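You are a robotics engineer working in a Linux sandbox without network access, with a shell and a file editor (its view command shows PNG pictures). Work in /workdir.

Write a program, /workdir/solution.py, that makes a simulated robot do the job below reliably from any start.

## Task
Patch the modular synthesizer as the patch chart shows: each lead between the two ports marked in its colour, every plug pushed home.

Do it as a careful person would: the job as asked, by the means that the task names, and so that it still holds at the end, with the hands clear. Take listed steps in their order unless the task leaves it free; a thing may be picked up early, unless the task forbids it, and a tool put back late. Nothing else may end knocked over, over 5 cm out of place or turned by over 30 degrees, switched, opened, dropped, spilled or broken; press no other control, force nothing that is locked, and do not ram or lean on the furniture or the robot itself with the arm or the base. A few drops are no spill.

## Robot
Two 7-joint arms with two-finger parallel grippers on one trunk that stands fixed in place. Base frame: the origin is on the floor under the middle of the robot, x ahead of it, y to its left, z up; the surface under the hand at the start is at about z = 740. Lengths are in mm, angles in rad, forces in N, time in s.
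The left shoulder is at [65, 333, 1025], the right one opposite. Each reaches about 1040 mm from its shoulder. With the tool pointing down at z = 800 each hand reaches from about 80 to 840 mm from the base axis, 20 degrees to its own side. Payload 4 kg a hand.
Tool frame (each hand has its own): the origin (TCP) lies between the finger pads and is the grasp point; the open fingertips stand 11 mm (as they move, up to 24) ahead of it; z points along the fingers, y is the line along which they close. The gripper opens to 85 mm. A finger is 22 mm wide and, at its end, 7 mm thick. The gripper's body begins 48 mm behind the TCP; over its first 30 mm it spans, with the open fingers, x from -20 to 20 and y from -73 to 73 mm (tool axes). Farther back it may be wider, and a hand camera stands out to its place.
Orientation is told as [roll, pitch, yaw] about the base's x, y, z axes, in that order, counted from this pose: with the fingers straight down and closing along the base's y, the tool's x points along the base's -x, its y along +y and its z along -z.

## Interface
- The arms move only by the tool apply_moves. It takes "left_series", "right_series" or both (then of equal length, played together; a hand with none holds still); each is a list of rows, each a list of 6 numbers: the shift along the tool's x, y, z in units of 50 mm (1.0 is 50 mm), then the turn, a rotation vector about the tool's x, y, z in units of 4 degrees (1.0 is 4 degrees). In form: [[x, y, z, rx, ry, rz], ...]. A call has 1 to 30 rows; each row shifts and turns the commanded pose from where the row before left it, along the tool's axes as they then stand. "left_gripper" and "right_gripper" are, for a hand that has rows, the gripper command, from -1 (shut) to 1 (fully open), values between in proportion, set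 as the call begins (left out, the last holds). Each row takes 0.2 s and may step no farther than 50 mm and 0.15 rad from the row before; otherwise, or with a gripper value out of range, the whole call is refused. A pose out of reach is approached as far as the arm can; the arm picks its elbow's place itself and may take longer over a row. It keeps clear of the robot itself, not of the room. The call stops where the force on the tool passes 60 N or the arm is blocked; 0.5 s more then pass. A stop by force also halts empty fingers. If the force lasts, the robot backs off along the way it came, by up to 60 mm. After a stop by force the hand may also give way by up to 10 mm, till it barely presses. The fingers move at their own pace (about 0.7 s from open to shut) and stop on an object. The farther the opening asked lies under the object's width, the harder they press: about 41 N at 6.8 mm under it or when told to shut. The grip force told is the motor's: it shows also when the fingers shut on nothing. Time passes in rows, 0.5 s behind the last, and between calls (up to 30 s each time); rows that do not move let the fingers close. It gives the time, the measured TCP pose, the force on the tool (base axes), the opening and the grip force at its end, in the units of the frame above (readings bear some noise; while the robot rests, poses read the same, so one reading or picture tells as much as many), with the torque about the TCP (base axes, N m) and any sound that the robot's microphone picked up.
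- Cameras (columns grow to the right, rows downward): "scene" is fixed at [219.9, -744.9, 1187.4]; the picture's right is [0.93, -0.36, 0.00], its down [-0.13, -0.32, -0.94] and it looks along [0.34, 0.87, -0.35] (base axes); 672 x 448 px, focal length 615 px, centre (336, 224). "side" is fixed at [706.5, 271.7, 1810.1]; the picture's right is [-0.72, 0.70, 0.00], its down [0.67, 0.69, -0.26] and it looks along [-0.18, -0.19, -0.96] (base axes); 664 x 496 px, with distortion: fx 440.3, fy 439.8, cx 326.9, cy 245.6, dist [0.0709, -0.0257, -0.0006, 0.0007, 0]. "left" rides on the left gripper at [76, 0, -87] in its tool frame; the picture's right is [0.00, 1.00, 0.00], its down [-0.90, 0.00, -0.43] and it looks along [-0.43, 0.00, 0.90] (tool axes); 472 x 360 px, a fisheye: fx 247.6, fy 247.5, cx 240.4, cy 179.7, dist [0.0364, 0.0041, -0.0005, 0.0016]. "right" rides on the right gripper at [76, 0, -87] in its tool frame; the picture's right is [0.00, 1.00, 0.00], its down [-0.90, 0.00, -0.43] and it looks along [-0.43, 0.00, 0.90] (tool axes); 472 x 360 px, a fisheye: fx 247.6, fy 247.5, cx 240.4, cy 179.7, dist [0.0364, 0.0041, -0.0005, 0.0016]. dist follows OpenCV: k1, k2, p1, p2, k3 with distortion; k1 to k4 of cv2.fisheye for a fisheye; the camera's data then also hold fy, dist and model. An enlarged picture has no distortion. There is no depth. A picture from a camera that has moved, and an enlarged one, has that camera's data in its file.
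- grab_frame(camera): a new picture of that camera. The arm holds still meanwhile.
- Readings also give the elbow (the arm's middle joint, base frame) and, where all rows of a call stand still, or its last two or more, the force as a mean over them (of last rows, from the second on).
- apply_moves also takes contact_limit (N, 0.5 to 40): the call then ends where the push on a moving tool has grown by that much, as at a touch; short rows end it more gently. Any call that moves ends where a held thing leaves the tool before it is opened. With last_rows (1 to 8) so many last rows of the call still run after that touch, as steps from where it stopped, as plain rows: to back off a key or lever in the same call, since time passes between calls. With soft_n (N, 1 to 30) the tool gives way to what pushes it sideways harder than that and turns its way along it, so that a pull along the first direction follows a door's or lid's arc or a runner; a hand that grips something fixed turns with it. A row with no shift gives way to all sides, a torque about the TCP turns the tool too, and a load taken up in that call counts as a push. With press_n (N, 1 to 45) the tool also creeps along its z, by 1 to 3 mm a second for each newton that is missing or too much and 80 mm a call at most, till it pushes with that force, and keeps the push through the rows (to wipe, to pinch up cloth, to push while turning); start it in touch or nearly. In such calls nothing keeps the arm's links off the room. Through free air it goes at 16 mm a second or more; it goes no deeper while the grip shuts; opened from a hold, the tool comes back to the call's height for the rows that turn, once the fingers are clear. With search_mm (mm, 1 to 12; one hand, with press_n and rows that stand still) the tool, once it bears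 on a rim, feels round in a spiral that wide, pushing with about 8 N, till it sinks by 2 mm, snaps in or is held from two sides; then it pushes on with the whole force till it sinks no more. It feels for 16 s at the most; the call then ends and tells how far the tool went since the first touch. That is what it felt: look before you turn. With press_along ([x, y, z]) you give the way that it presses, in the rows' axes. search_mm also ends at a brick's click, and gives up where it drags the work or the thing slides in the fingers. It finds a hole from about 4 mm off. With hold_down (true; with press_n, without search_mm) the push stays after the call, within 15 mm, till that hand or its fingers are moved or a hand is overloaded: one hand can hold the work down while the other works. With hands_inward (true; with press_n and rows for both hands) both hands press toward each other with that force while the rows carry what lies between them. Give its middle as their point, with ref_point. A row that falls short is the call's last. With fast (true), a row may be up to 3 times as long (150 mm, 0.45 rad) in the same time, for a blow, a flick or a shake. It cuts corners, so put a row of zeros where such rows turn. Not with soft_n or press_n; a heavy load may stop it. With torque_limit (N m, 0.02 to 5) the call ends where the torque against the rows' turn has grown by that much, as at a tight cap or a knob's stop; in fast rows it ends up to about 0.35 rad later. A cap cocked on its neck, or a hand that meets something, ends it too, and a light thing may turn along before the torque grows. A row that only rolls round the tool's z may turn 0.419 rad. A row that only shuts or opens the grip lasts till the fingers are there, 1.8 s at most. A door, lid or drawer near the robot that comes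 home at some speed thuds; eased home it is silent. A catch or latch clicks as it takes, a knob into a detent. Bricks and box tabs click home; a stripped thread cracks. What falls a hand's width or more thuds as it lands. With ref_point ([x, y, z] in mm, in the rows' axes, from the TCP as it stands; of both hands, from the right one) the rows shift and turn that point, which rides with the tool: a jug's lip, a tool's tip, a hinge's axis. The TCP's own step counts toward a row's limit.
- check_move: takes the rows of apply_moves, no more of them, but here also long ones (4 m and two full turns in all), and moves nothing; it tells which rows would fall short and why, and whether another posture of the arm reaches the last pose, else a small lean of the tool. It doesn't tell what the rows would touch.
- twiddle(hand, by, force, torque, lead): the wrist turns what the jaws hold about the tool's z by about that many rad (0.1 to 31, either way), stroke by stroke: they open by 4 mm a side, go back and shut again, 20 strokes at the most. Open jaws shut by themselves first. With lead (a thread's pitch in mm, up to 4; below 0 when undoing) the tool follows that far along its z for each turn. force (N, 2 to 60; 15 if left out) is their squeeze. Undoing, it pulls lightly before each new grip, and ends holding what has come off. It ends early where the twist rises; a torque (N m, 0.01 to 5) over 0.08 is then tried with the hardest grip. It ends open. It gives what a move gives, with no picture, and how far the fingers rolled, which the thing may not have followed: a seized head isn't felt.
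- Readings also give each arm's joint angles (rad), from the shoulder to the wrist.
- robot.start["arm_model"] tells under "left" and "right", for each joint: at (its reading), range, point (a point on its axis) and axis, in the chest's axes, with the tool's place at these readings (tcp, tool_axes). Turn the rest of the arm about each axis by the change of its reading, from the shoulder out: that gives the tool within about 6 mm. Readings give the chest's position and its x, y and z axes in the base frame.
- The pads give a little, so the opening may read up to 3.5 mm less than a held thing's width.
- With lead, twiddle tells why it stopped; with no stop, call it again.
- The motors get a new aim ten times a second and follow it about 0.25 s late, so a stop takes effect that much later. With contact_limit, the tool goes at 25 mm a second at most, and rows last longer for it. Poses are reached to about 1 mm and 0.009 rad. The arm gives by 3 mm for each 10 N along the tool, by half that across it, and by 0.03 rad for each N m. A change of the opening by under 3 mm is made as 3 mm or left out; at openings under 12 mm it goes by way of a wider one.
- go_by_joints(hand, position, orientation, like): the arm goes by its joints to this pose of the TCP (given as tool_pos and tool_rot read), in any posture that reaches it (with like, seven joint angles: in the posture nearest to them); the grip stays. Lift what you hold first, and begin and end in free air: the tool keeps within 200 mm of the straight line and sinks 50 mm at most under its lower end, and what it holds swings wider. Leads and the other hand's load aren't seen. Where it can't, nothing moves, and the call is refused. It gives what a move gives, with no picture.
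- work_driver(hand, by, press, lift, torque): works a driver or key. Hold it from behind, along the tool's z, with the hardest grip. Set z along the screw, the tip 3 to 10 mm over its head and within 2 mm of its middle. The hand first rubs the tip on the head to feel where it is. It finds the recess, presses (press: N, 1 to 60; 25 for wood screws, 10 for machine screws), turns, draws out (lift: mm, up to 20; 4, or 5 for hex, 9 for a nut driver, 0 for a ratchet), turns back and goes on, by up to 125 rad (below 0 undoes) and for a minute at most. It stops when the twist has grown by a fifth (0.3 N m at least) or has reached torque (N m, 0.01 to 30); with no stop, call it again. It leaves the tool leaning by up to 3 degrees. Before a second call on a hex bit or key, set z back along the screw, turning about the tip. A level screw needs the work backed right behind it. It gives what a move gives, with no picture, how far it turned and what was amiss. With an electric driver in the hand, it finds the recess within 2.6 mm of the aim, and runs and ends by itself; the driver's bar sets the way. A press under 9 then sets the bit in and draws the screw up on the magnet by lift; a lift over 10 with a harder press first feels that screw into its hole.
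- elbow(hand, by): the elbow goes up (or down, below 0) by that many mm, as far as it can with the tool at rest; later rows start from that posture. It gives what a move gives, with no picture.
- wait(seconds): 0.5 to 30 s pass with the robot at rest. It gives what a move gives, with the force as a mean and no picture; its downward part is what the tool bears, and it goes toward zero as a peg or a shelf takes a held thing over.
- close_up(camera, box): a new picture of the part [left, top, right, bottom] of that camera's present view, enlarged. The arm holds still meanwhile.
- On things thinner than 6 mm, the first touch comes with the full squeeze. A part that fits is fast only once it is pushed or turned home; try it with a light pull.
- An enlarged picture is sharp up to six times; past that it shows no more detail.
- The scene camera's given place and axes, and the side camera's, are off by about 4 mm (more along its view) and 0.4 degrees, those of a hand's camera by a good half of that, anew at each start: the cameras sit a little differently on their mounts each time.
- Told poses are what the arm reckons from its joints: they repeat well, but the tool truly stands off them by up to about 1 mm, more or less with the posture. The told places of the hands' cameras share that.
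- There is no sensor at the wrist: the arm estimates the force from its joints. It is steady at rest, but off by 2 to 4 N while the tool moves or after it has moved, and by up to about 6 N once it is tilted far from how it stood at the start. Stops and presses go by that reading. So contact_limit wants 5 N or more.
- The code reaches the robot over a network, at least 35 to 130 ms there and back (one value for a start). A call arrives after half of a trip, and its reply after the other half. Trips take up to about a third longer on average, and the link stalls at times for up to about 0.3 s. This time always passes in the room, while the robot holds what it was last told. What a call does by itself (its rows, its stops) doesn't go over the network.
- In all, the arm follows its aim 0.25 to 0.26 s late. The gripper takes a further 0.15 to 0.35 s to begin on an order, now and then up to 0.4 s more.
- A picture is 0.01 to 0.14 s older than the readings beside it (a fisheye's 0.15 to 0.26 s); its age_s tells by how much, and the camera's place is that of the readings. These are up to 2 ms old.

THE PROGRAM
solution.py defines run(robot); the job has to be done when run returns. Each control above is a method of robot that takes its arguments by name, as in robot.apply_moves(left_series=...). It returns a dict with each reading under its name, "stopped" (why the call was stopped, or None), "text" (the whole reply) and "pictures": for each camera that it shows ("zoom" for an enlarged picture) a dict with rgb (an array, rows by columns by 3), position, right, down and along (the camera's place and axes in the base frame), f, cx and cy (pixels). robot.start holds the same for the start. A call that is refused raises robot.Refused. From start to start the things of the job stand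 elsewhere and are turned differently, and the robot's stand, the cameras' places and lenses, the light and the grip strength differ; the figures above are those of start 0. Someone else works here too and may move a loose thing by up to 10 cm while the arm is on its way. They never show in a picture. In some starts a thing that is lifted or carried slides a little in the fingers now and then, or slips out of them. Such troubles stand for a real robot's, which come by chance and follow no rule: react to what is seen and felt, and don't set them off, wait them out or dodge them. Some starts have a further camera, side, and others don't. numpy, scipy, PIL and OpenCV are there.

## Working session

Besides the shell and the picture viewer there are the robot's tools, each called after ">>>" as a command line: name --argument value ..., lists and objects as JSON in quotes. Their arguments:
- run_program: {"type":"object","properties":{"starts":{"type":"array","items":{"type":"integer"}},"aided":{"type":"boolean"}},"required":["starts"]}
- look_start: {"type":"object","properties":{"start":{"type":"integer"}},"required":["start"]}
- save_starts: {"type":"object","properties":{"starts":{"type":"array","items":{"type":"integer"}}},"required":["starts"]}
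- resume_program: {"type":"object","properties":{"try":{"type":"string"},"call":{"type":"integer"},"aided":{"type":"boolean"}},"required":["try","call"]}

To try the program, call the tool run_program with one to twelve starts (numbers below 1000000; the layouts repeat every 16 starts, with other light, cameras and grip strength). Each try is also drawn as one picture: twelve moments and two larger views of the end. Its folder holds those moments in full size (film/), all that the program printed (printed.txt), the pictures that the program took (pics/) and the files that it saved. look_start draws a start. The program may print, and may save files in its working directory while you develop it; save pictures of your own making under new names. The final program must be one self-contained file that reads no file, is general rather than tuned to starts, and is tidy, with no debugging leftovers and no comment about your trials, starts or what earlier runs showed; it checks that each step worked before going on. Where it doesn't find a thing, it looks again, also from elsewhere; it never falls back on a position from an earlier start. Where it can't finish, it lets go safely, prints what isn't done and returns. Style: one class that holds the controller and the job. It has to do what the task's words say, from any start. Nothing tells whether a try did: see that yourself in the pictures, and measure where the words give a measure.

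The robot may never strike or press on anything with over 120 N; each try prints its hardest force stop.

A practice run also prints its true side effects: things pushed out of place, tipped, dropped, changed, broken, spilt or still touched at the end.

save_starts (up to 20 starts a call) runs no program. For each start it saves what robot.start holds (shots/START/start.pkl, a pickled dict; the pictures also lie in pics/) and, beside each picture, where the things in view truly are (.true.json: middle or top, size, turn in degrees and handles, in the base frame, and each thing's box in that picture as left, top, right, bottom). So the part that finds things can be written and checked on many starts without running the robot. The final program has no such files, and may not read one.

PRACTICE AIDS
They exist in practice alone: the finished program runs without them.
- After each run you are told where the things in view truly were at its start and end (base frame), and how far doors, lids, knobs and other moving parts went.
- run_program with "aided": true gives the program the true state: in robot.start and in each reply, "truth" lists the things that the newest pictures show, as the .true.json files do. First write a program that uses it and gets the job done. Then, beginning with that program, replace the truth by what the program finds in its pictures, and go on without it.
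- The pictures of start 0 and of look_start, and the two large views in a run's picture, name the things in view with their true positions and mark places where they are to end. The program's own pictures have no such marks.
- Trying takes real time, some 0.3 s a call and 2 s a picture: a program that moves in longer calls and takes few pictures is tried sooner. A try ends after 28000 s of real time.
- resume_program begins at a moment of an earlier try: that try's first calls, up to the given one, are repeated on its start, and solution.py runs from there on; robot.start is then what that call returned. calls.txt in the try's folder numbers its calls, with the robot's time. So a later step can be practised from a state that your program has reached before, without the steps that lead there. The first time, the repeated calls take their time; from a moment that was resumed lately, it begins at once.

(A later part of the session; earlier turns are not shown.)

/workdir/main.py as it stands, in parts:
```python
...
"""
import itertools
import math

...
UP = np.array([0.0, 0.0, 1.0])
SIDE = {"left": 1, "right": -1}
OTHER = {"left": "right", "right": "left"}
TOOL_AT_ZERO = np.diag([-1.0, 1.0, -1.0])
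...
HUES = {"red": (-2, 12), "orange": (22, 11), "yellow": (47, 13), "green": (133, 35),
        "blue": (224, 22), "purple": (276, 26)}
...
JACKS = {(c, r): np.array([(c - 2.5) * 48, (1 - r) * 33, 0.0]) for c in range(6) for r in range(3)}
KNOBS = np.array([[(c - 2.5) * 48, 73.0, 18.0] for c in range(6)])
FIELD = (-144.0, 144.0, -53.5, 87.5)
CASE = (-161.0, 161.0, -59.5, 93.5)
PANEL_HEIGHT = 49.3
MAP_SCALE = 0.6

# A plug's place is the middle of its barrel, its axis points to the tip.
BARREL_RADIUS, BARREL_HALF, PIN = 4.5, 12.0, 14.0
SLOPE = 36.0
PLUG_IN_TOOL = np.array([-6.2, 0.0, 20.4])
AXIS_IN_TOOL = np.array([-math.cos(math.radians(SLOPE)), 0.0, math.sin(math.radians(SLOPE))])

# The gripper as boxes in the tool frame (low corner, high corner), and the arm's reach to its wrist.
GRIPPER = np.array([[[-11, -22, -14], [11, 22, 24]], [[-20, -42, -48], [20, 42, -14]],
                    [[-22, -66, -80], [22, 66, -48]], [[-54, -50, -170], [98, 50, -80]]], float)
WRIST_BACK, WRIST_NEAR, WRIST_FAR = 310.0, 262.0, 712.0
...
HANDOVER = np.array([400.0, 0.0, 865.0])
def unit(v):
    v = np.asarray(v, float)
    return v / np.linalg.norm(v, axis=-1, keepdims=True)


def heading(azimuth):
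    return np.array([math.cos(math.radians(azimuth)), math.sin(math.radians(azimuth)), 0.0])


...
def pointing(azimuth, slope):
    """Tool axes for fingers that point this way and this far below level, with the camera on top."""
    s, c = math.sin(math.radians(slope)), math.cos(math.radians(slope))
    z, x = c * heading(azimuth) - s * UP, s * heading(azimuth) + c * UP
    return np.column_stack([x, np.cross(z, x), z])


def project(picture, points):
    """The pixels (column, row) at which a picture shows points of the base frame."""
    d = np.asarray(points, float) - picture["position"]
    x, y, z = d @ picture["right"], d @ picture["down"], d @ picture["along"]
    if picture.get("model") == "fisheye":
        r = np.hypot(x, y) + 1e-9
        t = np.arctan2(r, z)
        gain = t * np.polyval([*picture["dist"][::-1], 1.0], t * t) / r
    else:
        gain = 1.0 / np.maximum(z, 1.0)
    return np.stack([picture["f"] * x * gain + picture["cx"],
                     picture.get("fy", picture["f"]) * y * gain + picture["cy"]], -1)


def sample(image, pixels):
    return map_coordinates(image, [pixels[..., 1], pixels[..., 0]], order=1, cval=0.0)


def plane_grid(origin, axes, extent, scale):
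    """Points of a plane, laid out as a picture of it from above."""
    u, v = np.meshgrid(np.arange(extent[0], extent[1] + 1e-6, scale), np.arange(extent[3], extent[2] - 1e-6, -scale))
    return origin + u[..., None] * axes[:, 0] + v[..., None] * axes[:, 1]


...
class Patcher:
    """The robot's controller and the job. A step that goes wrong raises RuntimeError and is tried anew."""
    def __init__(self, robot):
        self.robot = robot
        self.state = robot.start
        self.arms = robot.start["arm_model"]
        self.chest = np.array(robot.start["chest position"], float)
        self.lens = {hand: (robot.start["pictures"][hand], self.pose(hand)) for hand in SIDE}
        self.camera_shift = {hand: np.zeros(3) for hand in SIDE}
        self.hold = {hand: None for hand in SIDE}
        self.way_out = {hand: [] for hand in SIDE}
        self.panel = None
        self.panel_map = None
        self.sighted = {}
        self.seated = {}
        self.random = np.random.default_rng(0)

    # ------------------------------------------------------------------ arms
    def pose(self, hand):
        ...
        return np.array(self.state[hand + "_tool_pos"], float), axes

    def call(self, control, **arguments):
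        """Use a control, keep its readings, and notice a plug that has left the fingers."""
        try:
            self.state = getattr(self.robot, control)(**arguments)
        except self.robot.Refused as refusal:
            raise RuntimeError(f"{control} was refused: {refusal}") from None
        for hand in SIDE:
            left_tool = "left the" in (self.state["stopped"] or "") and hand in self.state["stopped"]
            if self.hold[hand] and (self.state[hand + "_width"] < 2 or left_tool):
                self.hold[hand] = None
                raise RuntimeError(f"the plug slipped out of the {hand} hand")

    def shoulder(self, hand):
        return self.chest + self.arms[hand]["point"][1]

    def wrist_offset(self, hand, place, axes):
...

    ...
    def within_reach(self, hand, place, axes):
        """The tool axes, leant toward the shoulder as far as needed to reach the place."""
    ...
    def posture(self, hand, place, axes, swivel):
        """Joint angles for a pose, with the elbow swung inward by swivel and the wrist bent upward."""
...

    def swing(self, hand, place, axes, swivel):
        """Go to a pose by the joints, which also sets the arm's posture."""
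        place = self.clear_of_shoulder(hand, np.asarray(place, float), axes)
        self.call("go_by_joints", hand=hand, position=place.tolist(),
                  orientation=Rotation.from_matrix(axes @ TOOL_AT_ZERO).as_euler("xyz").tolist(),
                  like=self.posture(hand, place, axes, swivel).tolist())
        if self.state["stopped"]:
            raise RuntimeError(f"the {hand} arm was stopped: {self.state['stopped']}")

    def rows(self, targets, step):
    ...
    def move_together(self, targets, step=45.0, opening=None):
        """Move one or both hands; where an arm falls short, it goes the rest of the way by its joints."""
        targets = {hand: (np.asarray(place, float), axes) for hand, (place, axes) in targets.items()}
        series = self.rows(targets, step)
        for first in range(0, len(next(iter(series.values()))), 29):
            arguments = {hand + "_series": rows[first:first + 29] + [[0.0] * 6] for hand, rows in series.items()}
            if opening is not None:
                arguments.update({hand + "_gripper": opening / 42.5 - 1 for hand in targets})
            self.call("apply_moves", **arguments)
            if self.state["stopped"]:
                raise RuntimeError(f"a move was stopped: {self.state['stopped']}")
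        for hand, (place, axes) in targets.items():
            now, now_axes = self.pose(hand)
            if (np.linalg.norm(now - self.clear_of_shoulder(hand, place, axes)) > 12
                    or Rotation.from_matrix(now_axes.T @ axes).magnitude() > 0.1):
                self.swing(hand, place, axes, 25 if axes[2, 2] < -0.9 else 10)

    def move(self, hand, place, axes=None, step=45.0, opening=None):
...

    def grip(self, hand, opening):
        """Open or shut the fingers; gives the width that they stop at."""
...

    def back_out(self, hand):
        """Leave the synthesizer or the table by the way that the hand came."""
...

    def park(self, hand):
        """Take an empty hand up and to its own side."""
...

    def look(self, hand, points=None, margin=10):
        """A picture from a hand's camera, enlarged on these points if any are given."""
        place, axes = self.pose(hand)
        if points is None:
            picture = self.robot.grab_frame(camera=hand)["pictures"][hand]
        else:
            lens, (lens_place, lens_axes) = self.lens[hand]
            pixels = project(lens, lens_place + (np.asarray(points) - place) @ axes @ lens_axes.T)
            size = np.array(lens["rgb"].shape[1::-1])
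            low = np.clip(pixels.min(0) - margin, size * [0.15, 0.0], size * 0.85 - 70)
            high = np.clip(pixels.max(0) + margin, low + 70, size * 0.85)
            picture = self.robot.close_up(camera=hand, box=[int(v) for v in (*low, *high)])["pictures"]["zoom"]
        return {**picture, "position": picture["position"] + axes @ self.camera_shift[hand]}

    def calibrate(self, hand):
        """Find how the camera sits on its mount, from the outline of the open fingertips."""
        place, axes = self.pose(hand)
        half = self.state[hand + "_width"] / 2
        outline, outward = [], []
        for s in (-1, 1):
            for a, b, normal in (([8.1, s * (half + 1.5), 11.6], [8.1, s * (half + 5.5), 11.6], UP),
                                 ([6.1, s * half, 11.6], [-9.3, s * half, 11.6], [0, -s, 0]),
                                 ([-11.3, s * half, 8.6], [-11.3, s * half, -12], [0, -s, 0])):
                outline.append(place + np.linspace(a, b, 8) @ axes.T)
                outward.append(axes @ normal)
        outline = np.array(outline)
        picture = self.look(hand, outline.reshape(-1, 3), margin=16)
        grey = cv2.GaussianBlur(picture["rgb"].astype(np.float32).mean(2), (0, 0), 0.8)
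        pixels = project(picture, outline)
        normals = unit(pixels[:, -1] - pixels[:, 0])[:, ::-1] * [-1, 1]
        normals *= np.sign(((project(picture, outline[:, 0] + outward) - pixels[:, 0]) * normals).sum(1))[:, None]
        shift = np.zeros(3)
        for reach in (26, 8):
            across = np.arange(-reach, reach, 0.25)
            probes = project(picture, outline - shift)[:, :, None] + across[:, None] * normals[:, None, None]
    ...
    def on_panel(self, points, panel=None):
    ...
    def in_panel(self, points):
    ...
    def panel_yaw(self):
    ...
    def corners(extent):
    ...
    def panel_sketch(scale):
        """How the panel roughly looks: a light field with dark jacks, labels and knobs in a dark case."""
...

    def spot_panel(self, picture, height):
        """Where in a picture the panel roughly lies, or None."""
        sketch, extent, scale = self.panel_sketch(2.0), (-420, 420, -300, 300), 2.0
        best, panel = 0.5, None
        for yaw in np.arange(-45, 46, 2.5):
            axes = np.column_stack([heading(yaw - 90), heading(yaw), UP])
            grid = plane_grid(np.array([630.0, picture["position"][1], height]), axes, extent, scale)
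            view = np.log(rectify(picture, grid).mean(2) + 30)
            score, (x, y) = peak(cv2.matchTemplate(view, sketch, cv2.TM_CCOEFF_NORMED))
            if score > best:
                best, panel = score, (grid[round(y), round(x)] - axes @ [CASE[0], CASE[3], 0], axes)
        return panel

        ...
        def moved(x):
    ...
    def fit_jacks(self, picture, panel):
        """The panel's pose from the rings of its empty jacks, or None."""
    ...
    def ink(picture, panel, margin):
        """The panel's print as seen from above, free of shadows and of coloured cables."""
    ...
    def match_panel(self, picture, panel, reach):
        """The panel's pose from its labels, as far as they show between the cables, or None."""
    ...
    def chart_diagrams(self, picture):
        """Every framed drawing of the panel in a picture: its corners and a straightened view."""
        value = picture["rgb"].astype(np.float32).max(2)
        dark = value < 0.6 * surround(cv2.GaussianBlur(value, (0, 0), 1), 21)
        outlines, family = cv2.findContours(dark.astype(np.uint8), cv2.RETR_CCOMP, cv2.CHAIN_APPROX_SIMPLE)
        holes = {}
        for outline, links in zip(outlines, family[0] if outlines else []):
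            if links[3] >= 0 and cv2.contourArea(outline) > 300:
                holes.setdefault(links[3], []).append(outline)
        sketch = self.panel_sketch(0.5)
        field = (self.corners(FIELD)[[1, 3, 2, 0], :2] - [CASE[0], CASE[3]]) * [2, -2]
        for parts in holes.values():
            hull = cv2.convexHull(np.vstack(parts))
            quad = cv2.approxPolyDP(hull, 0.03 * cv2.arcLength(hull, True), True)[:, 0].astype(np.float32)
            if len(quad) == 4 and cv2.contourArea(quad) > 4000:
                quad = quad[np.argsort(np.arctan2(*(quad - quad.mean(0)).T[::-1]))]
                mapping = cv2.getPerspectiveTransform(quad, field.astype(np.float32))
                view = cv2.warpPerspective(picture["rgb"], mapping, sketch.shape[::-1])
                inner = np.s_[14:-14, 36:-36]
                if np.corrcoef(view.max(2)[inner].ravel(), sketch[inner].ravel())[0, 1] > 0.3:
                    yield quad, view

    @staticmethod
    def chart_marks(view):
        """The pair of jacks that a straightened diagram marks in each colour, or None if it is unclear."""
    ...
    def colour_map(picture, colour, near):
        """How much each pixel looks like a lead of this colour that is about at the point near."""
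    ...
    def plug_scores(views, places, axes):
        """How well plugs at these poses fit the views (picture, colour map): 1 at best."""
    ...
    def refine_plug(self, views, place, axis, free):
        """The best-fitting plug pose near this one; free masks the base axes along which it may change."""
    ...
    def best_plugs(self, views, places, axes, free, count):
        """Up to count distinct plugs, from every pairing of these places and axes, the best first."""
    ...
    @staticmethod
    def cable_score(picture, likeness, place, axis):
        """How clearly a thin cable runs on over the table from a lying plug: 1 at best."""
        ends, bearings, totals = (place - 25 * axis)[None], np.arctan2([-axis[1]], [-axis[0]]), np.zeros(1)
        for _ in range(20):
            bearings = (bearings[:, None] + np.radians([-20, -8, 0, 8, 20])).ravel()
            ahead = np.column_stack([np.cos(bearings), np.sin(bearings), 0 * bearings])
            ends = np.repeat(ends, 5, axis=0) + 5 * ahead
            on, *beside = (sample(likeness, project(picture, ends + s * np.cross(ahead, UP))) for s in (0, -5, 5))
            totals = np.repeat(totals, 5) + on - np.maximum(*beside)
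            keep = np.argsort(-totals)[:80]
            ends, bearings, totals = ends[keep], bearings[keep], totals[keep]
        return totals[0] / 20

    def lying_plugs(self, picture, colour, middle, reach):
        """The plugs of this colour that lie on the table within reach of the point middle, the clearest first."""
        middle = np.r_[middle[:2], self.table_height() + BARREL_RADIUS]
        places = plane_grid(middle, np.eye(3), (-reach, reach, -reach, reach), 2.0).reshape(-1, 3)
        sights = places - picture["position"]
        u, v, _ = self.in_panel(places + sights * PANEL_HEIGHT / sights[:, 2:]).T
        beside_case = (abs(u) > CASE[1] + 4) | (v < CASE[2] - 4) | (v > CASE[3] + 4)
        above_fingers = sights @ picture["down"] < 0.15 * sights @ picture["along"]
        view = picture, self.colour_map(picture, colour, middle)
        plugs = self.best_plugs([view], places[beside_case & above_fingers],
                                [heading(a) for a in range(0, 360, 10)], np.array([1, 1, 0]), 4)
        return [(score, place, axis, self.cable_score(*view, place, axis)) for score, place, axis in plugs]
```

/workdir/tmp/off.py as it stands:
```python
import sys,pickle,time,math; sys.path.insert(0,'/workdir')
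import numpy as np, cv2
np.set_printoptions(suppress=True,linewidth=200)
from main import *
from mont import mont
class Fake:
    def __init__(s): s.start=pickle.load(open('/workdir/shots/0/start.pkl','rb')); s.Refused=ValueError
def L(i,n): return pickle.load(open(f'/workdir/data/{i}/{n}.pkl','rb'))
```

View /workdir/tmp/m.png

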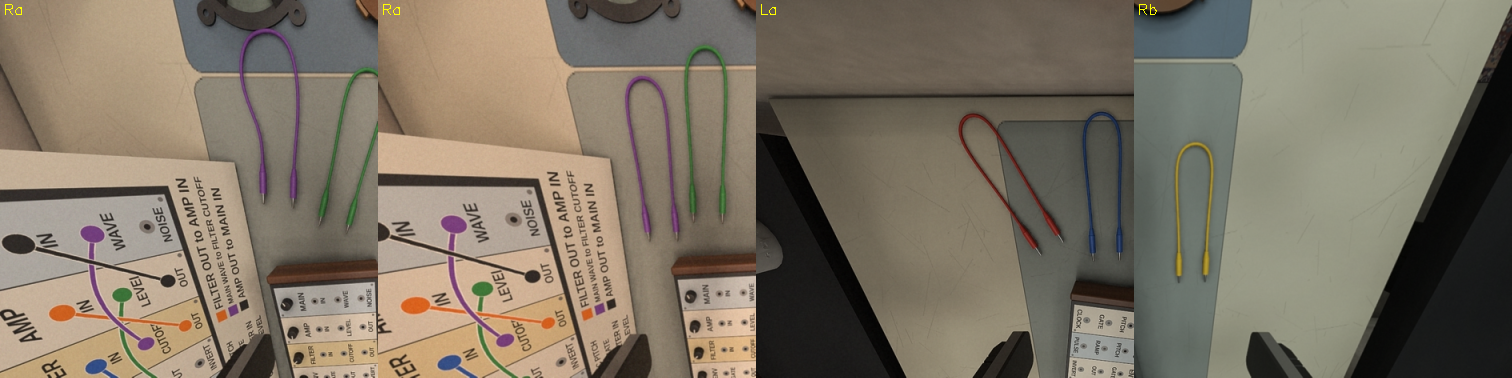

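```bash
cd /workdir && python3 - <<'EOF'
s=open('main.py').read()

s=s.replace('import itertools\n','import functools\nimport itertools\n')
s=s.replace('PANEL_HEIGHT = 49.3\n','TABLE_GUESS, PANEL_HEIGHT = 740.0, 49.3\n')
s=s.replace('BARREL_RADIUS, BARREL_HALF, PIN = 4.5, 12.0, 14.0\n','BARREL_RADIUS, PIN, SEATED = 4.5, 14.0, 12.8\n')
s=s.replace('''AXIS_IN_TOOL = np.array([-math.cos(math.radians(SLOPE)), 0.0, math.sin(math.radians(SLOPE))])
''','')
s=s.replace('''def project(picture, points):''','''def from_above(axis):
    """Tool axes to take a lying plug across its barrel, with the camera over the cable."""
    return pointing(math.degrees(math.atan2(-axis[1], -axis[0])), 90)


def around(place, reach):
    """The corners of a box that reaches this far to either side of a place."""
    return place + np.array(list(itertools.product((-1, 1), repeat=3))) * reach


def gripper_gap(points):
    """How far points of the tool frame lie outside the gripper; below 0 they are inside it."""
    beyond = np.maximum(GRIPPER[:, 0] - points[..., None, :], points[..., None, :] - GRIPPER[:, 1])
    return (np.linalg.norm(np.maximum(beyond, 0), axis=-1) + np.minimum(beyond.max(-1), 0)).min(-1)


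def project(picture, points):''')

a=s.index('    def call(self'); b=s.index('    def shoulder(self')
s=s[:a]+'''    def call(self, control, **arguments):
        """Use a control, keep its readings, and notice a plug that has left the fingers."""
        try:
            self.state = reply = getattr(self.robot, control)(**arguments)
        except self.robot.Refused as refusal:
            raise RuntimeError(f"{control} was refused: {refusal}") from None
        if reply["stopped"] and any(self.hold.values()):
            self.state = self.robot.wait(seconds=0.8)
        for hand in SIDE:
            if self.hold[hand] and self.state[hand + "_width"] < 2:
                self.hold[hand] = None
                raise RuntimeError(f"the plug slipped out of the {hand} hand")
        return reply

'''+s[b:]
s=s.replace('''        self.call("go_by_joints", hand=hand, position=place.tolist(),
                  orientation=Rotation.from_matrix(axes @ TOOL_AT_ZERO).as_euler("xyz").tolist(),
                  like=self.posture(hand, place, axes, swivel).tolist())
        if self.state["stopped"]:
            raise RuntimeError(f"the {hand} arm was stopped: {self.state['stopped']}")
''','''        like = self.posture(hand, place, axes, 25 if axes[2, 2] < -0.9 else 10)
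        reply = self.call("go_by_joints", hand=hand, position=place.tolist(), like=like.tolist(),
                          orientation=Rotation.from_matrix(axes @ TOOL_AT_ZERO).as_euler("xyz").tolist())
        if reply["stopped"]:
            raise RuntimeError(f"the {hand} arm was stopped: {reply['stopped']}")
''')
s=s.replace('def swing(self, hand, place, axes, swivel):','def swing(self, hand, place, axes):')
s=s.replace('self.swing(hand, place, axes, 25 if axes[2, 2] < -0.9 else 10)','self.swing(hand, place, axes)')
s=s.replace('''            self.call("apply_moves", **arguments)
            if self.state["stopped"]:
                raise RuntimeError(f"a move was stopped: {self.state['stopped']}")
''','''            stopped = self.call("apply_moves", **arguments)["stopped"]
            if stopped:
                raise RuntimeError(f"a move was stopped: {stopped}")
''')

a=s.index('    def look(self'); b=s.index('    def calibrate(self')
s=s[:a]+'''    def look(self, hand, pixels=None, margin=10):
        """A picture from a hand's camera, enlarged on these pixels of its view if any are given."""
        if pixels is None:
            picture = self.robot.grab_frame(camera=hand)["pictures"][hand]
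        else:
            size = np.array(self.lens[hand][0]["rgb"].shape[1::-1])
            low = np.clip(pixels.min(0) - margin, size * [0.1, 0.0], size * 0.9 - 70)
            high = np.clip(pixels.max(0) + margin, low + 70, size * 0.9)
            picture = self.robot.close_up(camera=hand, box=[int(v) for v in (*low, *high)])["pictures"]["zoom"]
        return {**picture, "position": picture["position"] + self.pose(hand)[1] @ self.camera_shift[hand]}

    def zoom(self, hand, points, margin=6):
        """A picture from a hand's camera, enlarged on these points."""
        (place, axes), (lens, (lens_place, lens_axes)) = self.pose(hand), self.lens[hand]
        return self.look(hand, project(lens, lens_place + (points - place) @ axes @ lens_axes.T), margin)

'''+s[b:]
s=s.replace('picture = self.look(hand, outline.reshape(-1, 3), margin=16)','picture = self.zoom(hand, outline.reshape(-1, 3), margin=16)')
s=s.replace('def spot_panel(self, picture, height):','def spot_panel(self, picture):')
s=s.replace('np.array([630.0, picture["position"][1], height])','np.array([630.0, picture["position"][1], TABLE_GUESS + PANEL_HEIGHT])')
s=s.replace('''            grid = plane_grid(np.array([630.0, picture["position"][1], TABLE_GUESS + PANEL_HEIGHT]), axes, extent, scale)
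''','''            grid = plane_grid(middle, axes, extent, scale)
''').replace('''        best, panel = 0.5, None
''','''        middle = np.array([630.0, picture["position"][1], TABLE_GUESS + PANEL_HEIGHT])
        best, panel = 0.5, None
''')
s=s.replace('''        sketch = self.panel_sketch(0.5)
        field =''','''        size = plane_grid(np.zeros(3), np.eye(3), CASE, 0.5).shape[1::-1]
        field =''')
s=s.replace('''                view = cv2.warpPerspective(picture["rgb"], mapping, sketch.shape[::-1])
                inner = np.s_[14:-14, 36:-36]
                if np.corrcoef(view.max(2)[inner].ravel(), sketch[inner].ravel())[0, 1] > 0.3:
                    yield quad, view
''','''                yield quad, cv2.warpPerspective(picture["rgb"], mapping, size)
''')
s=s.replace('''def cable_score(picture, likeness, place, axis):''','''def cable_score(picture, likeness, place, axis, steps):''').replace('for _ in range(20):\n            bearings','for _ in range(steps):\n            bearings').replace('return totals[0] / 20','return totals[0] / steps')
s=s.replace('''        return [(score, place, axis, self.cable_score(*view, place, axis)) for score, place, axis in plugs]
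''','''        steps = 20 if picture.get("model") == "fisheye" else 7
        return [plug for plug in plugs if plug[0] > 0.54 and self.cable_score(*view, *plug[1:], steps) > 0.3][:2]

    # ---------------------------------------------------------------- survey

    def unfold(self):
        """Bring both arms into their working posture and find how their cameras sit."""
        down = pointing(180, 90)
        self.move_together({"left": ([450, 300, 1080], down), "right": ([450, -150, 1080], down)})
        for hand in ("right", "left"):
            for x, y in ((380, 150), (350, 110), (410, 200)):
                self.swing(hand, [x, SIDE[hand] * y, 980], pointing(-80 * SIDE[hand], 45))
                if self.calibrate(hand):
                    break

    def find_panel(self):
        """Measure the panel and keep a map of its print."""
        self.move("right", [400, -260, 1050], pointing(80, 72))
        for x, y in ((450, 190), (450, 20), (520, 300), (400, 110)):
            self.move("left", [x, y, 1000], pointing(-25, 48))
            rough = self.spot_panel(self.look("left"))
            if rough:
                self.move("left", rough[0] + [-135, 35, 190], pointing(-12, 52))
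                rough = self.spot_panel(self.look("left"))
            if rough:
                picture = self.zoom("left", self.on_panel(self.corners(CASE), rough))
                self.panel = self.fit_jacks(picture, rough)
                if self.panel:
                    self.panel_map = self.ink(picture, self.panel, 0)
                    return
        raise RuntimeError("the synthesizer was not found")

    def read_chart(self):
        """The pair of jacks for each colour, as two looks at the chart agree on it."""
        readings = []
        for x, y, azimuth in ((-50, 30, -5), (-30, 60, -15), (-70, 0, 10), (-90, 60, -30), (-20, 0, 0), (-90, 0, 25)):
            self.move("left", self.panel[0] + [x, y, 210], pointing(azimuth, 26))
            for quad, _ in self.chart_diagrams(self.look("left")):
                for _, view in self.chart_diagrams(self.look("left", quad)):
                    marks = self.chart_marks(view)
                    if marks and marks in readings:
                        return marks
                    readings.append(marks)
        raise RuntimeError("the chart could not be read")

    def look_for(self, colours):
        """Look down on the table from one place after another till these leads are sighted."""
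        x, y, _ = self.panel[0]
        lookouts = [("left", x - 30, y + 235), ("right", x - 30, y - 235), ("left", 400, 120), ("right", 400, -80),
                    ("left", x + 110, y + 210), ("right", x + 80, y - 290), ("left", 380, y + 240)]
        for hand, x, y in lookouts:
            self.park(OTHER[hand])
            place = np.array([x, y, 1020.0])
            self.swing(hand, place, self.within_reach(hand, place, pointing(90 * SIDE[hand], 90)))
            picture = self.look(hand)
            for colour in [colour for colour in colours if colour not in self.sighted]:
                for _, place, _ in self.lying_plugs(picture, colour, self.pose(hand)[0], 290):
                    plugs = self.lying_plugs(self.zoom(hand, around(place, [80, 80, 0])), colour, place, 60)
                    if plugs and plugs[0][0] > 0.62:
                        self.sighted[colour] = plugs
                        break
            if all(colour in self.sighted for colour in colours):
                return

    # -------------------------------------------------------------- planning

    def at_jack(self, jack, azimuth, back=0.0, up=0.0):
        """The tool's pose with its plug home in a jack, or this far behind and above that."""
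        bearing = self.panel_yaw() + azimuth
        axes = pointing(bearing, SLOPE)
        return self.on_panel(JACKS[jack]) + (SEATED + up) * UP - back * heading(bearing) - axes @ PLUG_IN_TOOL, axes

    @staticmethod
    @functools.lru_cache(maxsize=None)
    def crowding(jack, azimuth, other):
        """How much a hand that comes to a jack from this side meets the plug in another one, or the knobs."""
        axes, heights = pointing(90 + azimuth, SLOPE), np.arange(10.0, 130.0, 10.0)
        points, weights = (KNOBS, 1.0) if other is None else (JACKS[other] + heights[:, None] * UP, (30 / (heights + 10)) ** 2)
        way = [JACKS[jack] + (SEATED + up) * UP - back * heading(90 + azimuth) for back, up in ((0, 0), (0, 22), (30, 40), (70, 75))]
        gaps = np.min([gripper_gap((points - plug) @ axes + PLUG_IN_TOOL) for plug in way], axis=0)
        return float(np.sum(weights * np.maximum(0, 14 - gaps) ** 2))

    def approaches(self, hand, jack, leading):
        """The sides from which a hand may come to a jack, each with how awkward it is for the arm."""
        costs = {}
        for inward in range(-15, 41, 5) if leading else range(-40, 101, 5):
            azimuth = -SIDE[hand] * inward
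            wrist = self.wrist_offset(hand, *self.at_jack(jack, azimuth))
            outward = SIDE[hand] * (wrist + self.shoulder(hand) - self.panel[0])[1]
            costs[azimuth] = (0.02 * (inward - 10) ** 2 + 3 * max(0, WRIST_NEAR + 10 - np.linalg.norm(wrist)) ** 2
                              + max(0, np.linalg.norm(wrist) - WRIST_FAR) ** 2
                              + (max(0, outward - 300) ** 2 if hand == "left" else 0))
        return costs

    def best_approach(self, costs, jack, taken):
        """The least cost of coming to a jack past the plugs in the taken ones, and the side for it."""
        return min((cost + sum(self.crowding(jack, azimuth, other) for other in [None, *taken]), azimuth)
                   for azimuth, cost in costs.items())

    def plan_order(self, chart):
        """The order of the leads in which the seated plugs are least in the way of the later ones."""
        sides = {jack: self.approaches(hand, jack, hand == "left")
                 for pair in chart.values() for hand, jack in zip(SIDE, pair)}

        @functools.lru_cache(maxsize=None)
        def rest(done):
            taken, plans = [jack for colour in done for jack in chart[colour]], []
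            for colour in sorted(set(chart) - done):
                first, second = chart[colour]
                cost, order = rest(done | {colour})
                plans.append((cost + self.best_approach(sides[first], first, taken)[0]
                              + self.best_approach(sides[second], second, taken + [first])[0], [colour] + order))
            return min(plans, default=(0.0, []))

        return rest(frozenset())[1]

    # ---------------------------------------------------------- taking a lead

    def grasp_pose(self, hand, place, axis):
        axes = self.within_reach(hand, place + 21.5 * UP, from_above(axis))
        return place - 21.5 * axes[:, 2], axes

    def grasp_cost(self, hand, picture, place, axis):
        """How awkward a lying plug is to take: cables under the fingers, the case nearby, a long reach."""
        across = np.cross(axis, UP)
        probes = np.array([place + t * axis + s * o * across for t in range(-12, 13, 2) for o in range(8, 20, 2) for s in (-1, 1)])
        clutter = np.max([sample(self.colour_map(picture, colour, place), project(picture, probes))
                          for colour in [*HUES, "black"]], axis=0).mean()
        tool, axes = self.grasp_pose(hand, place, axis)
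        case = plane_grid(*self.panel, CASE, 10.0).reshape(-1, 3)
        gap = gripper_gap((np.vstack([case, self.on_panel(KNOBS)]) - tool) @ axes).min()
        return 10 * clutter + max(0, 20 - gap) / 10 + 25 * (1 + axes[2, 2]) + tool[0] / 1000

    def hover_over_plug(self, colour):
        """Bring a hand over the handier plug of a lying lead and measure that plug."""
        if colour not in self.sighted:
            self.look_for([colour])
        if colour not in self.sighted:
            raise RuntimeError(f"the {colour} lead was not found on the table")
        _, place, axis = min(self.sighted.pop(colour), key=lambda plug: plug[1][0])
        hand = "left" if self.in_panel(place)[0] < 0 else "right"
        self.park(OTHER[hand])
        high = np.r_[place[:2], 1030.0]
        self.swing(hand, high, self.within_reach(hand, high, from_above(axis)))
        for attempt in range(4):
            tool, axes = self.grasp_pose(hand, place + 100 * UP, axis)
            self.way_out[hand] = [(np.r_[tool[:2], 1030.0], self.within_reach(hand, high, from_above(axis)))]
            self.move(hand, tool, axes, opening=21)
            picture = self.zoom(hand, around(place, [70, 70, 0]))
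            plugs = self.lying_plugs(picture, colour, place, 60 if attempt == 0 else 20)
            if not plugs:
                raise RuntimeError(f"the {colour} lead is no longer where it was")
            costs = [self.grasp_cost(hand, picture, *plug[1:]) + 0.3 * self.misses * self.random.random() for plug in plugs]
            (_, place, axis), before = plugs[int(np.argmin(costs))], (place, axis)
            if np.linalg.norm(place - before[0]) < 15 and axis @ before[1] > 0.95:
                break
        return hand, place, axis

    def pick_up(self, colour):
        """Take a lying lead by one plug and lift it till the other plug dangles."""
        hand, place, axis = self.hover_over_plug(colour)
        tool, axes = self.grasp_pose(hand, place, axis)
        self.move(hand, tool + 9 * UP, axes, step=25)
        self.way_out[hand].append((tool + 50 * UP, axes))
        for _ in range(3):
            rest = self.pose(hand)[0][2] - tool[2] + 9
            rows = [[*(axes.T @ UP * -1.5 / 50), 0, 0, 0]] * max(1, round(rest / 1.5))
            self.call("apply_moves", **{hand + "_series": rows}, contact_limit=6)
            if self.pose(hand)[0][2] < tool[2] + 2.5:
                break
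        lean = math.hypot(*axes[:2, 2])
        self.move(hand, self.pose(hand)[0] + max(0.5, 2.2 - 12 * lean) * UP, axes)
        if not 7.5 < self.grip(hand, 0) < 10.5:
            self.grip(hand, 21)
            raise RuntimeError(f"the {colour} plug was missed on the table")
        self.hold[hand] = "across"
        self.move(hand, *self.way_out[hand].pop(), step=12)
        self.way_out[hand].clear()
        high = np.r_[tool[:2], HANDOVER[2] + 280]
        self.move(hand, high, self.within_reach(hand, high, from_above(axis)), step=30)
        self.move(hand, [HANDOVER[0] + 20, np.clip(high[1], -150, 300), high[2]], from_above(axis), step=35)
        return hand

    def presenting(self, hand):
        """The pose in which a hand lets the other plug of its lead dangle at the handover place."""
        side = SIDE[hand]
        if self.hold[hand] == "across":
            return HANDOVER + [0, 85 * side, 300], pointing(-90 * side, 90)
        return HANDOVER + [0, 58 * side, 210], pointing(-90 * side, SLOPE)

    def dangling_plug(self, hand, colour):
        """Look at the dangling plug from two sides; gives its place, its axis and the views."""
        side = SIDE[hand]
        level = pointing(-90 * side, SLOPE)
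        for distance, reach in ((90, 45), (140, 90)):
            views = []
            for aside in (-0.5, 0.5):
                self.move(hand, HANDOVER + [aside * distance, side * (distance + 13), -10], level, opening=40)
                picture = self.zoom(hand, around(HANDOVER, [reach, reach * 0.4, reach]))
                views.append((picture, self.colour_map(picture, colour, HANDOVER)))
            span = np.arange(-reach, reach, 2.5)
            places = HANDOVER + np.stack(np.meshgrid(span, span, span), -1).reshape(-1, 3)
            axes = [-UP] + [unit(0.17 * heading(azimuth) - UP) for azimuth in range(0, 360, 90)]
            plugs = self.best_plugs(views, places, axes, np.ones(3), 1)
            if plugs and plugs[0][0] > 0.55 and plugs[0][2][2] < -0.9:
                return *plugs[0][1:], views
        raise RuntimeError(f"no {colour} plug was seen dangling")

    def take_dangling(self, hand, colour):
        """Take the plug that dangles from the other hand, so that it stands tip down in the fingers."""
        side, holder = SIDE[hand], OTHER[hand]
        level = pointing(-90 * side, SLOPE)
        if np.linalg.norm(self.pose(holder)[0] - self.presenting(holder)[0]) > 10:
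            self.swing(holder, *self.presenting(holder))
        if np.linalg.norm(self.pose(hand)[0] - HANDOVER) > 200:
            self.swing(hand, HANDOVER + [0, 170 * side, 70], level)
        place, axis, views = self.dangling_plug(hand, colour)

        def grasp(back):
            axes = cv2.Rodrigues(np.cross(axis, UP))[0] @ level
            return place - axes @ (PLUG_IN_TOOL + [0, 0, back]), axes

        self.move(hand, *grasp(40), step=30)
        picture = self.zoom(hand, around(place, [25, 15, 35]))
        views.append((picture, self.colour_map(picture, colour, place)))
        score, place, axis = self.refine_plug(views, place, axis, np.ones(3))
        if score < 0.55:
            raise RuntimeError(f"the {colour} plug does not hang still")
        self.way_out[hand] = [grasp(60)]
        self.move(hand, *grasp(0), step=12)
        if not 7.5 < self.grip(hand, 0) < 10.5:
            self.grip(hand, 40)
            raise RuntimeError(f"the dangling {colour} plug was missed")
        self.way_out[hand].clear()
        self.hold[hand] = "upright"

    def let_dangle(self, hand):
        """Lower this hand's plug under the other hand and let it go, to take it anew."""
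        side, holder = SIDE[hand], OTHER[hand]
        place, axes = self.presenting(holder)
        lowered = pointing(-90 * side, 50 if self.hold[hand] == "across" else SLOPE)
        self.move_together({holder: (place - 70 * UP, axes), hand: (HANDOVER + [0, 125 * side, 150], lowered)}, step=30)
        self.move_together({holder: (place, axes), hand: (HANDOVER + [0, 65 * side, 35], lowered)}, step=30)
        self.grip(hand, 40)
        self.move(hand, HANDOVER + [0, 120 * side, 20], pointing(-90 * side, SLOPE), step=25)

    # -------------------------------------------------------------- plugging

    def register(self, hand, jack):
        """Measure the panel anew with this hand's camera, which also shows whether it has been moved."""
        near = np.array([place for place in JACKS.values() if abs(place[0] - JACKS[jack][0]) < 150])
        picture = self.zoom(hand, self.on_panel(np.vstack([near + [-22, -18, 0], near + [22, 25, 0]])))
        panel = self.match_panel(picture, self.panel, 14)
        if not panel:
            rough = self.spot_panel(self.look(hand))
            panel = rough and self.match_panel(self.zoom(hand, self.on_panel(self.corners(FIELD), rough)), rough, 14)
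        if not panel:
            return None
        shift = np.linalg.norm(self.on_panel(JACKS[jack], panel) - self.on_panel(JACKS[jack]))
        self.panel = panel
        return shift

    def line_up(self, hand, jack, colour):
        """Bring a hand before its jack, with the other one beside it if it holds the other plug; gives the side."""
        side, other = SIDE[hand], OTHER[hand]
        leading = bool(self.hold[other])
        for higher in (0, 0, 35, 70, 0):
            azimuth = self.best_approach(self.approaches(hand, jack, leading), jack, self.seated)[1]
            targets = {hand: self.at_jack(jack, azimuth, 70, 75 + higher)}
            if leading:
                bearing = self.panel_yaw() + azimuth
                targets[other] = targets[hand][0] + 165 * heading(bearing - 72 * side), pointing(bearing + 35 * side, SLOPE)
            self.move_together(targets, step=30)
            shift = self.register(hand, jack)
            if shift is not None and shift < 12:
                return azimuth
        raise RuntimeError(f"the panel could not be made out for the {colour} plug")

    def press(self, hand, jack, azimuth, search):
        """Feel the plug into the jack and push it; gives how far it stays short of home, 0 if it snapped in."""
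        home, axes = self.at_jack(jack, azimuth)
        reply = self.call("apply_moves", **{hand + "_series": [[0.0] * 6] * 5}, press_n=22, search_mm=search,
                          press_along=(axes.T @ -UP).tolist())
        return 0.0 if "snap" in reply["text"] else self.pose(hand)[0][2] - home[2]

    def plug_in(self, hand, jack, colour):
        """Push the plug that a hand holds upright home in a jack, let go and take the hand away."""
        if self.hold[OTHER[hand]] and self.pose(hand)[1][:, 2] @ heading(-90 * SIDE[hand]) > 0.6:
            self.move_together({h: (HANDOVER + [50, 75 * s, 85], pointing(-55 * s, SLOPE)) for h, s in SIDE.items()}, step=30)
        azimuth = self.line_up(hand, jack, colour)
        self.way_out[hand] = [self.at_jack(jack, azimuth, 70, 75), self.at_jack(jack, azimuth, 30, 35)]
        self.move(hand, *self.at_jack(jack, azimuth, 0, PIN + 8), step=15)
        short = self.press(hand, jack, azimuth, 5)
        if short > 2:
            self.move(hand, *self.at_jack(jack, azimuth, 0, PIN + 12), step=8)
            raise RuntimeError(f"the {colour} plug stayed {short:.0f} mm short of home")
        self.grip(hand, 20)
        self.seated[jack] = colour
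        self.park(hand)

    # ------------------------------------------------------------------- job

    def next_step(self, colour, pair):
        """Do what the state of this lead calls for."""
        holding = [hand for hand in SIDE if self.hold[hand]]
        unready = [hand for hand in holding if self.hold[hand] != "upright"]
        jacks = [jack for jack in pair if jack not in self.seated]
        if len(holding) == len(jacks) and not unready:
            self.plug_in(holding[0], jacks[0], colour)
        elif len(holding) == 2:
            self.let_dangle(unready[0])
        elif holding:
            self.take_dangling(OTHER[holding[0]], colour)
        else:
            self.pick_up(colour)

    def patch(self, colour, pair):
        """Put one lead between its two jacks; tells whether that worked."""
        self.misses = 0
        while not all(jack in self.seated for jack in pair):
            try:
                for hand in SIDE:
                    self.back_out(hand)
                self.next_step(colour, pair)
            except RuntimeError as trouble:
                print(f"{colour} lead: {trouble}")
                self.misses += 1
                if self.misses > 3:
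                    return False
        return True

    def work(self):
        self.unfold()
        self.find_panel()
        chart = self.read_chart()
        self.look_for(list(chart))
        for colour in self.plan_order(chart):
            if not self.patch(colour, chart[colour]):
                break


def run(robot):
    Patcher(robot).work()
''')
s=s.replace('''        self.seated = {}
''','''        self.seated = {}
        self.misses = 0
''')
open('main.py','w').write(s)
EOF
cat > dev.py <<'EOF'


# ---- dev harness
import pickle, time as _time, traceback
np.set_printoptions(suppress=True, linewidth=200, precision=1)
ONLY = None
SAVE = True
class Logged:
    def __init__(s, robot): s.r = robot; s.start = robot.start; s.Refused = robot.Refused; s.n = 0; s.log = open('log.txt', 'w'); s.truth = None; s.last = robot.start
    def __getattr__(s, name):
        def f(**k):
            s.n += 1
            o = getattr(s.r, name)(**k)
            if o.get('truth'): s.truth = o['truth']
            if name in ('grab_frame', 'close_up'):
                s.log.write(f"{s.n} {name} {k}\n")
            else:
                s.last = o
                t = f"{s.n} t{o['time_s']:.0f} {name[:5]}"
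                for h in SIDE:
                    if h + '_series' in k or k.get('hand') == h:
                        q = np.array(o[h + '_joint angles']); r = np.array(s.start['arm_model'][h]['range']); m = np.minimum(q - r[:, 0], r[:, 1] - q)
                        t += f" |{h[0]} n{len(k.get(h + '_series', []))} {np.round(o[h + '_tool_pos'], 1)} w{o[h + '_width']} F{np.round(o[h + '_wrist_force'])} q{np.round(q, 1)} el{np.round(o[h + '_elbow'])}" + (f" MARGIN j{m.argmin() + 1} {m.min():.2f}" if m.min() < 0.15 else '')
                ex = [l for l in o['text'].split('\n') if l and not l.startswith(('left', 'right', 'chest', 'time_s'))]
                s.log.write(t + ' ' + ' / '.join(ex) + '\n')
            s.log.flush()
            return o
        return f
def note(P, *a):
    t = ' '.join(str(x) for x in a); P.robot.log.write('## ' + t + '\n'); P.robot.log.flush()
def tplugs(P, colour):
    return [(np.array(t['centre']), t.get('tilt')) for t in P.robot.truth or [] if t['name'] == colour + ' plug']
def near(P, colour, place):
    T = tplugs(P, colour)
    if not T: return 'no truth'
    c, tilt = min(T, key=lambda t: np.linalg.norm(t[0] - place)); return f'err {place - c} tilt {tilt}'
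class Dev(Patcher):
    def look(s, hand, pixels=None, margin=10):
        p = super().look(hand, pixels, margin)
        if SAVE: pickle.dump({'pic': {**p, 'rgb': cv2.imencode('.png', p['rgb'])[1]}, 'pose': s.pose(hand), 'panel': s.panel, 'truth': s.robot.truth, 'hand': hand}, open(f'p{s.robot.n:04d}.pkl', 'wb'))
        return p
    def calibrate(s, hand):
        r = super().calibrate(hand); note(s, 'calib', hand, r, s.camera_shift[hand]); return r
    def find_panel(s):
        super().find_panel(); note(s, 'panel', s.panel[0], round(s.panel_yaw(), 1), np.degrees(s.panel[1][:2, 2]))
        if SAVE: np.save('map.npy', s.panel_map)
    def plan_order(s, chart):
        r = super().plan_order(chart); note(s, 'order', r, chart); return [c for c in r if not ONLY or c in ONLY]
    def lying_plugs(s, picture, colour, middle, reach):
        r = super().lying_plugs(picture, colour, middle, reach)
        if r: note(s, 'lying', colour, reach, *[f'{a:.2f} {b} {near(s, colour, b + 1.5 * c)};' for a, b, c in r])
        return r
    def dangling_plug(s, hand, colour):
        r = super().dangling_plug(hand, colour); note(s, 'dangling', r[0], 'lean', np.degrees(r[1][:2]), round(s.plug_scores(r[2], r[0][None], r[1][None])[0], 2), near(s, colour, r[0] + 1.5 * r[1])); return r
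    def register(s, hand, jack):
        r = super().register(hand, jack); note(s, 'register', hand, jack, r and round(r, 1), s.on_panel(JACKS[jack]), np.degrees(s.panel[1][:2, 2])); return r
    def line_up(s, hand, jack, colour):
        r = super().line_up(hand, jack, colour); p, a = s.pose(hand); note(s, 'azimuth', r, 'held', near(s, colour, p + a @ PLUG_IN_TOOL - 1.5 * UP)); return r
    def press(s, hand, jack, azimuth, search):
        r = super().press(hand, jack, azimuth, search); note(s, 'press', round(r, 1), 'off', s.pose(hand)[0] - s.at_jack(jack, azimuth)[0]); return r
    def next_step(s, colour, pair):
        note(s, 'STEP', colour, s.hold)
        try: super().next_step(colour, pair)
        except RuntimeError as e: note(s, 'TROUBLE', e); raise
def run(robot):
    P = Dev(Logged(robot)); t = _time.time()
    try: P.work()
    except Exception: traceback.print_exc(file=P.robot.log); traceback.print_exc()
    print('seated', len(P.seated), 'sim', P.state['time_s'], 'real', round(_time.time() - t))
EOF
cat > mk.sh <<'EOF'
#!/bin/bash
# usage: mk.sh [python list for ONLY]
cd /workdir; cat main.py dev.py > solution.py
[ -n "$1" ] && sed -i "s/^ONLY = None/ONLY = $1/" solution.py
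python3 -m py_compile solution.py
EOF
chmod +x mk.sh; cat > tmp/v8.py <<'EOF'
from off import *
ch={'red':[(0,0),(1,0)],'yellow':[(0,1),(2,0)],'blue':[(1,1),(3,0)],'green':[(2,1),(4,1)],'orange':[(3,2),(4,0)],'purple':[(3,1),(5,1)],'black':[(4,2),(5,0)]}
for i in (0,1,6,9,11,13):
    P=Patcher(Fake()); p=P.spot_panel(L(i,'S0')['pic']); f=P.fit_jacks(L(i,'S1')['pic'],p); P.panel=(np.r_[f[0][:2],789.3],f[1])
    t=time.time(); o=P.plan_order(ch); print(i,P.panel[0].round(),round(P.panel_yaw()),round(time.time()-t,1)); taken=[]
    s=''
    for c in o:
        s+=' '+c
        for h,j in zip(SIDE,ch[c]):
            cost,az=P.best_approach(P.approaches(h,j,h=='left'),j,taken); taken.append(j); s+=f' {az}/{cost:.0f}'
    print(s)
EOF
cd tmp && python3 v8.py
```

```text
0 [575.  97. 789.] -8 0.5
 red -10/0 10/0 yellow -10/0 10/0 blue 0/2 10/0 purple -10/0 10/0 orange -10/0 35/540 green -10/35 10/35 black 0/2 85/161
1 [652.  98. 789.] -8 0.0
 red -10/0 10/0 yellow -10/0 10/0 blue 0/2 10/0 purple -10/0 10/0 orange -10/0 35/540 green -10/35 10/35 black 0/2 85/161
6 [651. 103. 789.] 1 0.0
 red -10/0 10/0 yellow -10/0 10/0 blue 0/2 10/0 purple -10/0 10/0 orange -10/0 35/540 green -10/35 10/35 black 0/2 85/161
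9 [686. 186. 789.] 2 0.0
 red -10/0 10/0 yellow -10/0 10/0 blue 0/2 10/0 purple -10/0 10/0 orange -10/0 35/540 green -10/35 10/35 black 0/2 85/161
11 [578.  99. 789.] 6 0.0
 red -10/0 10/0 yellow 0/2 10/0 blue 0/2 10/0 purple -10/0 10/0 orange -10/0 35/540 green -10/35 10/35 black 0/2 85/161
13 [689. 139. 789.] 7 0.0
 red -10/0 10/0 yellow -10/0 10/0 blue 0/2 10/0 purple -10/0 10/0 orange -10/0 35/540 green -10/35 10/35 black 0/2 85/161
```

```bash
cd /workdir/tmp && cat > v9.py <<'EOF'
from off import *
def gaps(jack,az,other):
    axes=pointing(90+az,SLOPE); h=np.array([5,15,25,36,50,70,100.])
    return gripper_gap((JACKS[other]+h[:,None]*UP-JACKS[jack]-SEATED*UP)@axes+PLUG_IN_TOOL).round().astype(int)
for az in range(-20,101,10):
    print(az,*[f'{o} {gaps((4,0),az,o)}' for o in((3,0),(3,1),(5,1),(3,2))],round(sum(Patcher.crowding((4,0),az,o) for o in((3,0),(3,1),(5,1),(3,2),None))))
EOF
python3 v9.py; cd .. && ./mk.sh "['red']"
```

```text
-20 (3, 0) [26 20 14  8  3 11 33] (3, 1) [20 12  4 -5 -8 -4 11] (5, 1) [31 26 21 17 14 18 34] (3, 2) [ 38  29  20  12   0  -3 -14] 1290
-10 (3, 0) [26 25 21 15  8 16 39] (3, 1) [18  8  0  0  0  0 16] (5, 1) [23 17 13 11 11 12 28] (3, 2) [ 36  27  18   9  -3  -7 -10] 1024
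0 (3, 0) [26 26 26 22 14 21 45] (3, 1) [18 10  6  6  6  6 22] (5, 1) [18 10  6  6  6  6 22] (3, 2) [ 32  24  15   4  -7 -13  -2] 958
10 (3, 0) [26 25 25 26 22 27 50] (3, 1) [23 17 13 11 11 12 28] (5, 1) [18  8  0  0  0  0 16] (3, 2) [31 24 17  9  1 -7  9] 819
20 (3, 0) [27 25 23 26 29 33 54] (3, 1) [31 26 21 17 14 18 34] (5, 1) [20 12  4 -5 -8 -4 11] (3, 2) [32 28 24 18 10  2 16] 769
30 (3, 0) [28 24 22 25 33 40 59] (3, 1) [36 34 28 23 18 24 42] (5, 1) [23 15  7 -2 -4 -8  7] (3, 2) [37 33 33 29 21 12 24] 545
40 (3, 0) [30 25 23 26 34 46 63] (3, 1) [36 36 36 30 24 29 50] (5, 1) [ 26  17   9   0  -1 -11   4] (3, 2) [44 41 39 38 33 24 33] 529
50 (3, 0) [32 27 25 28 36 51 67] (3, 1) [37 35 34 36 32 35 55] (5, 1) [ 27  19  10   2   0 -12   2] (3, 2) [52 49 45 43 40 37 44] 544
60 (3, 0) [35 30 29 31 38 54 71] (3, 1) [37 34 33 35 39 42 60] (5, 1) [ 27  19  10   2   0 -12   2] (3, 2) [60 56 52 48 45 47 55] 546
70 (3, 0) [38 33 32 34 41 56 74] (3, 1) [38 34 33 35 42 49 65] (5, 1) [ 26  18   9   1  -1 -11   4] (3, 2) [60 58 57 54 51 53 67] 531
80 (3, 0) [39 36 34 36 43 57 75] (3, 1) [39 35 34 36 43 56 71] (5, 1) [24 16  7 -1 -4 -8  6] (3, 2) [59 57 56 57 58 60 74] 572
90 (3, 0) [40 36 35 37 43 57 76] (3, 1) [42 38 37 38 45 58 76] (5, 1) [21 13  5 -4 -8 -4 10] (3, 2) [60 57 56 57 62 67 80] 678
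100 (3, 0) [39 36 34 36 43 57 75] (3, 1) [45 41 40 42 47 61 80] (5, 1) [18  9  1 -1 -1 -1 16] (3, 2) [61 58 57 58 63 73 86] 499
```

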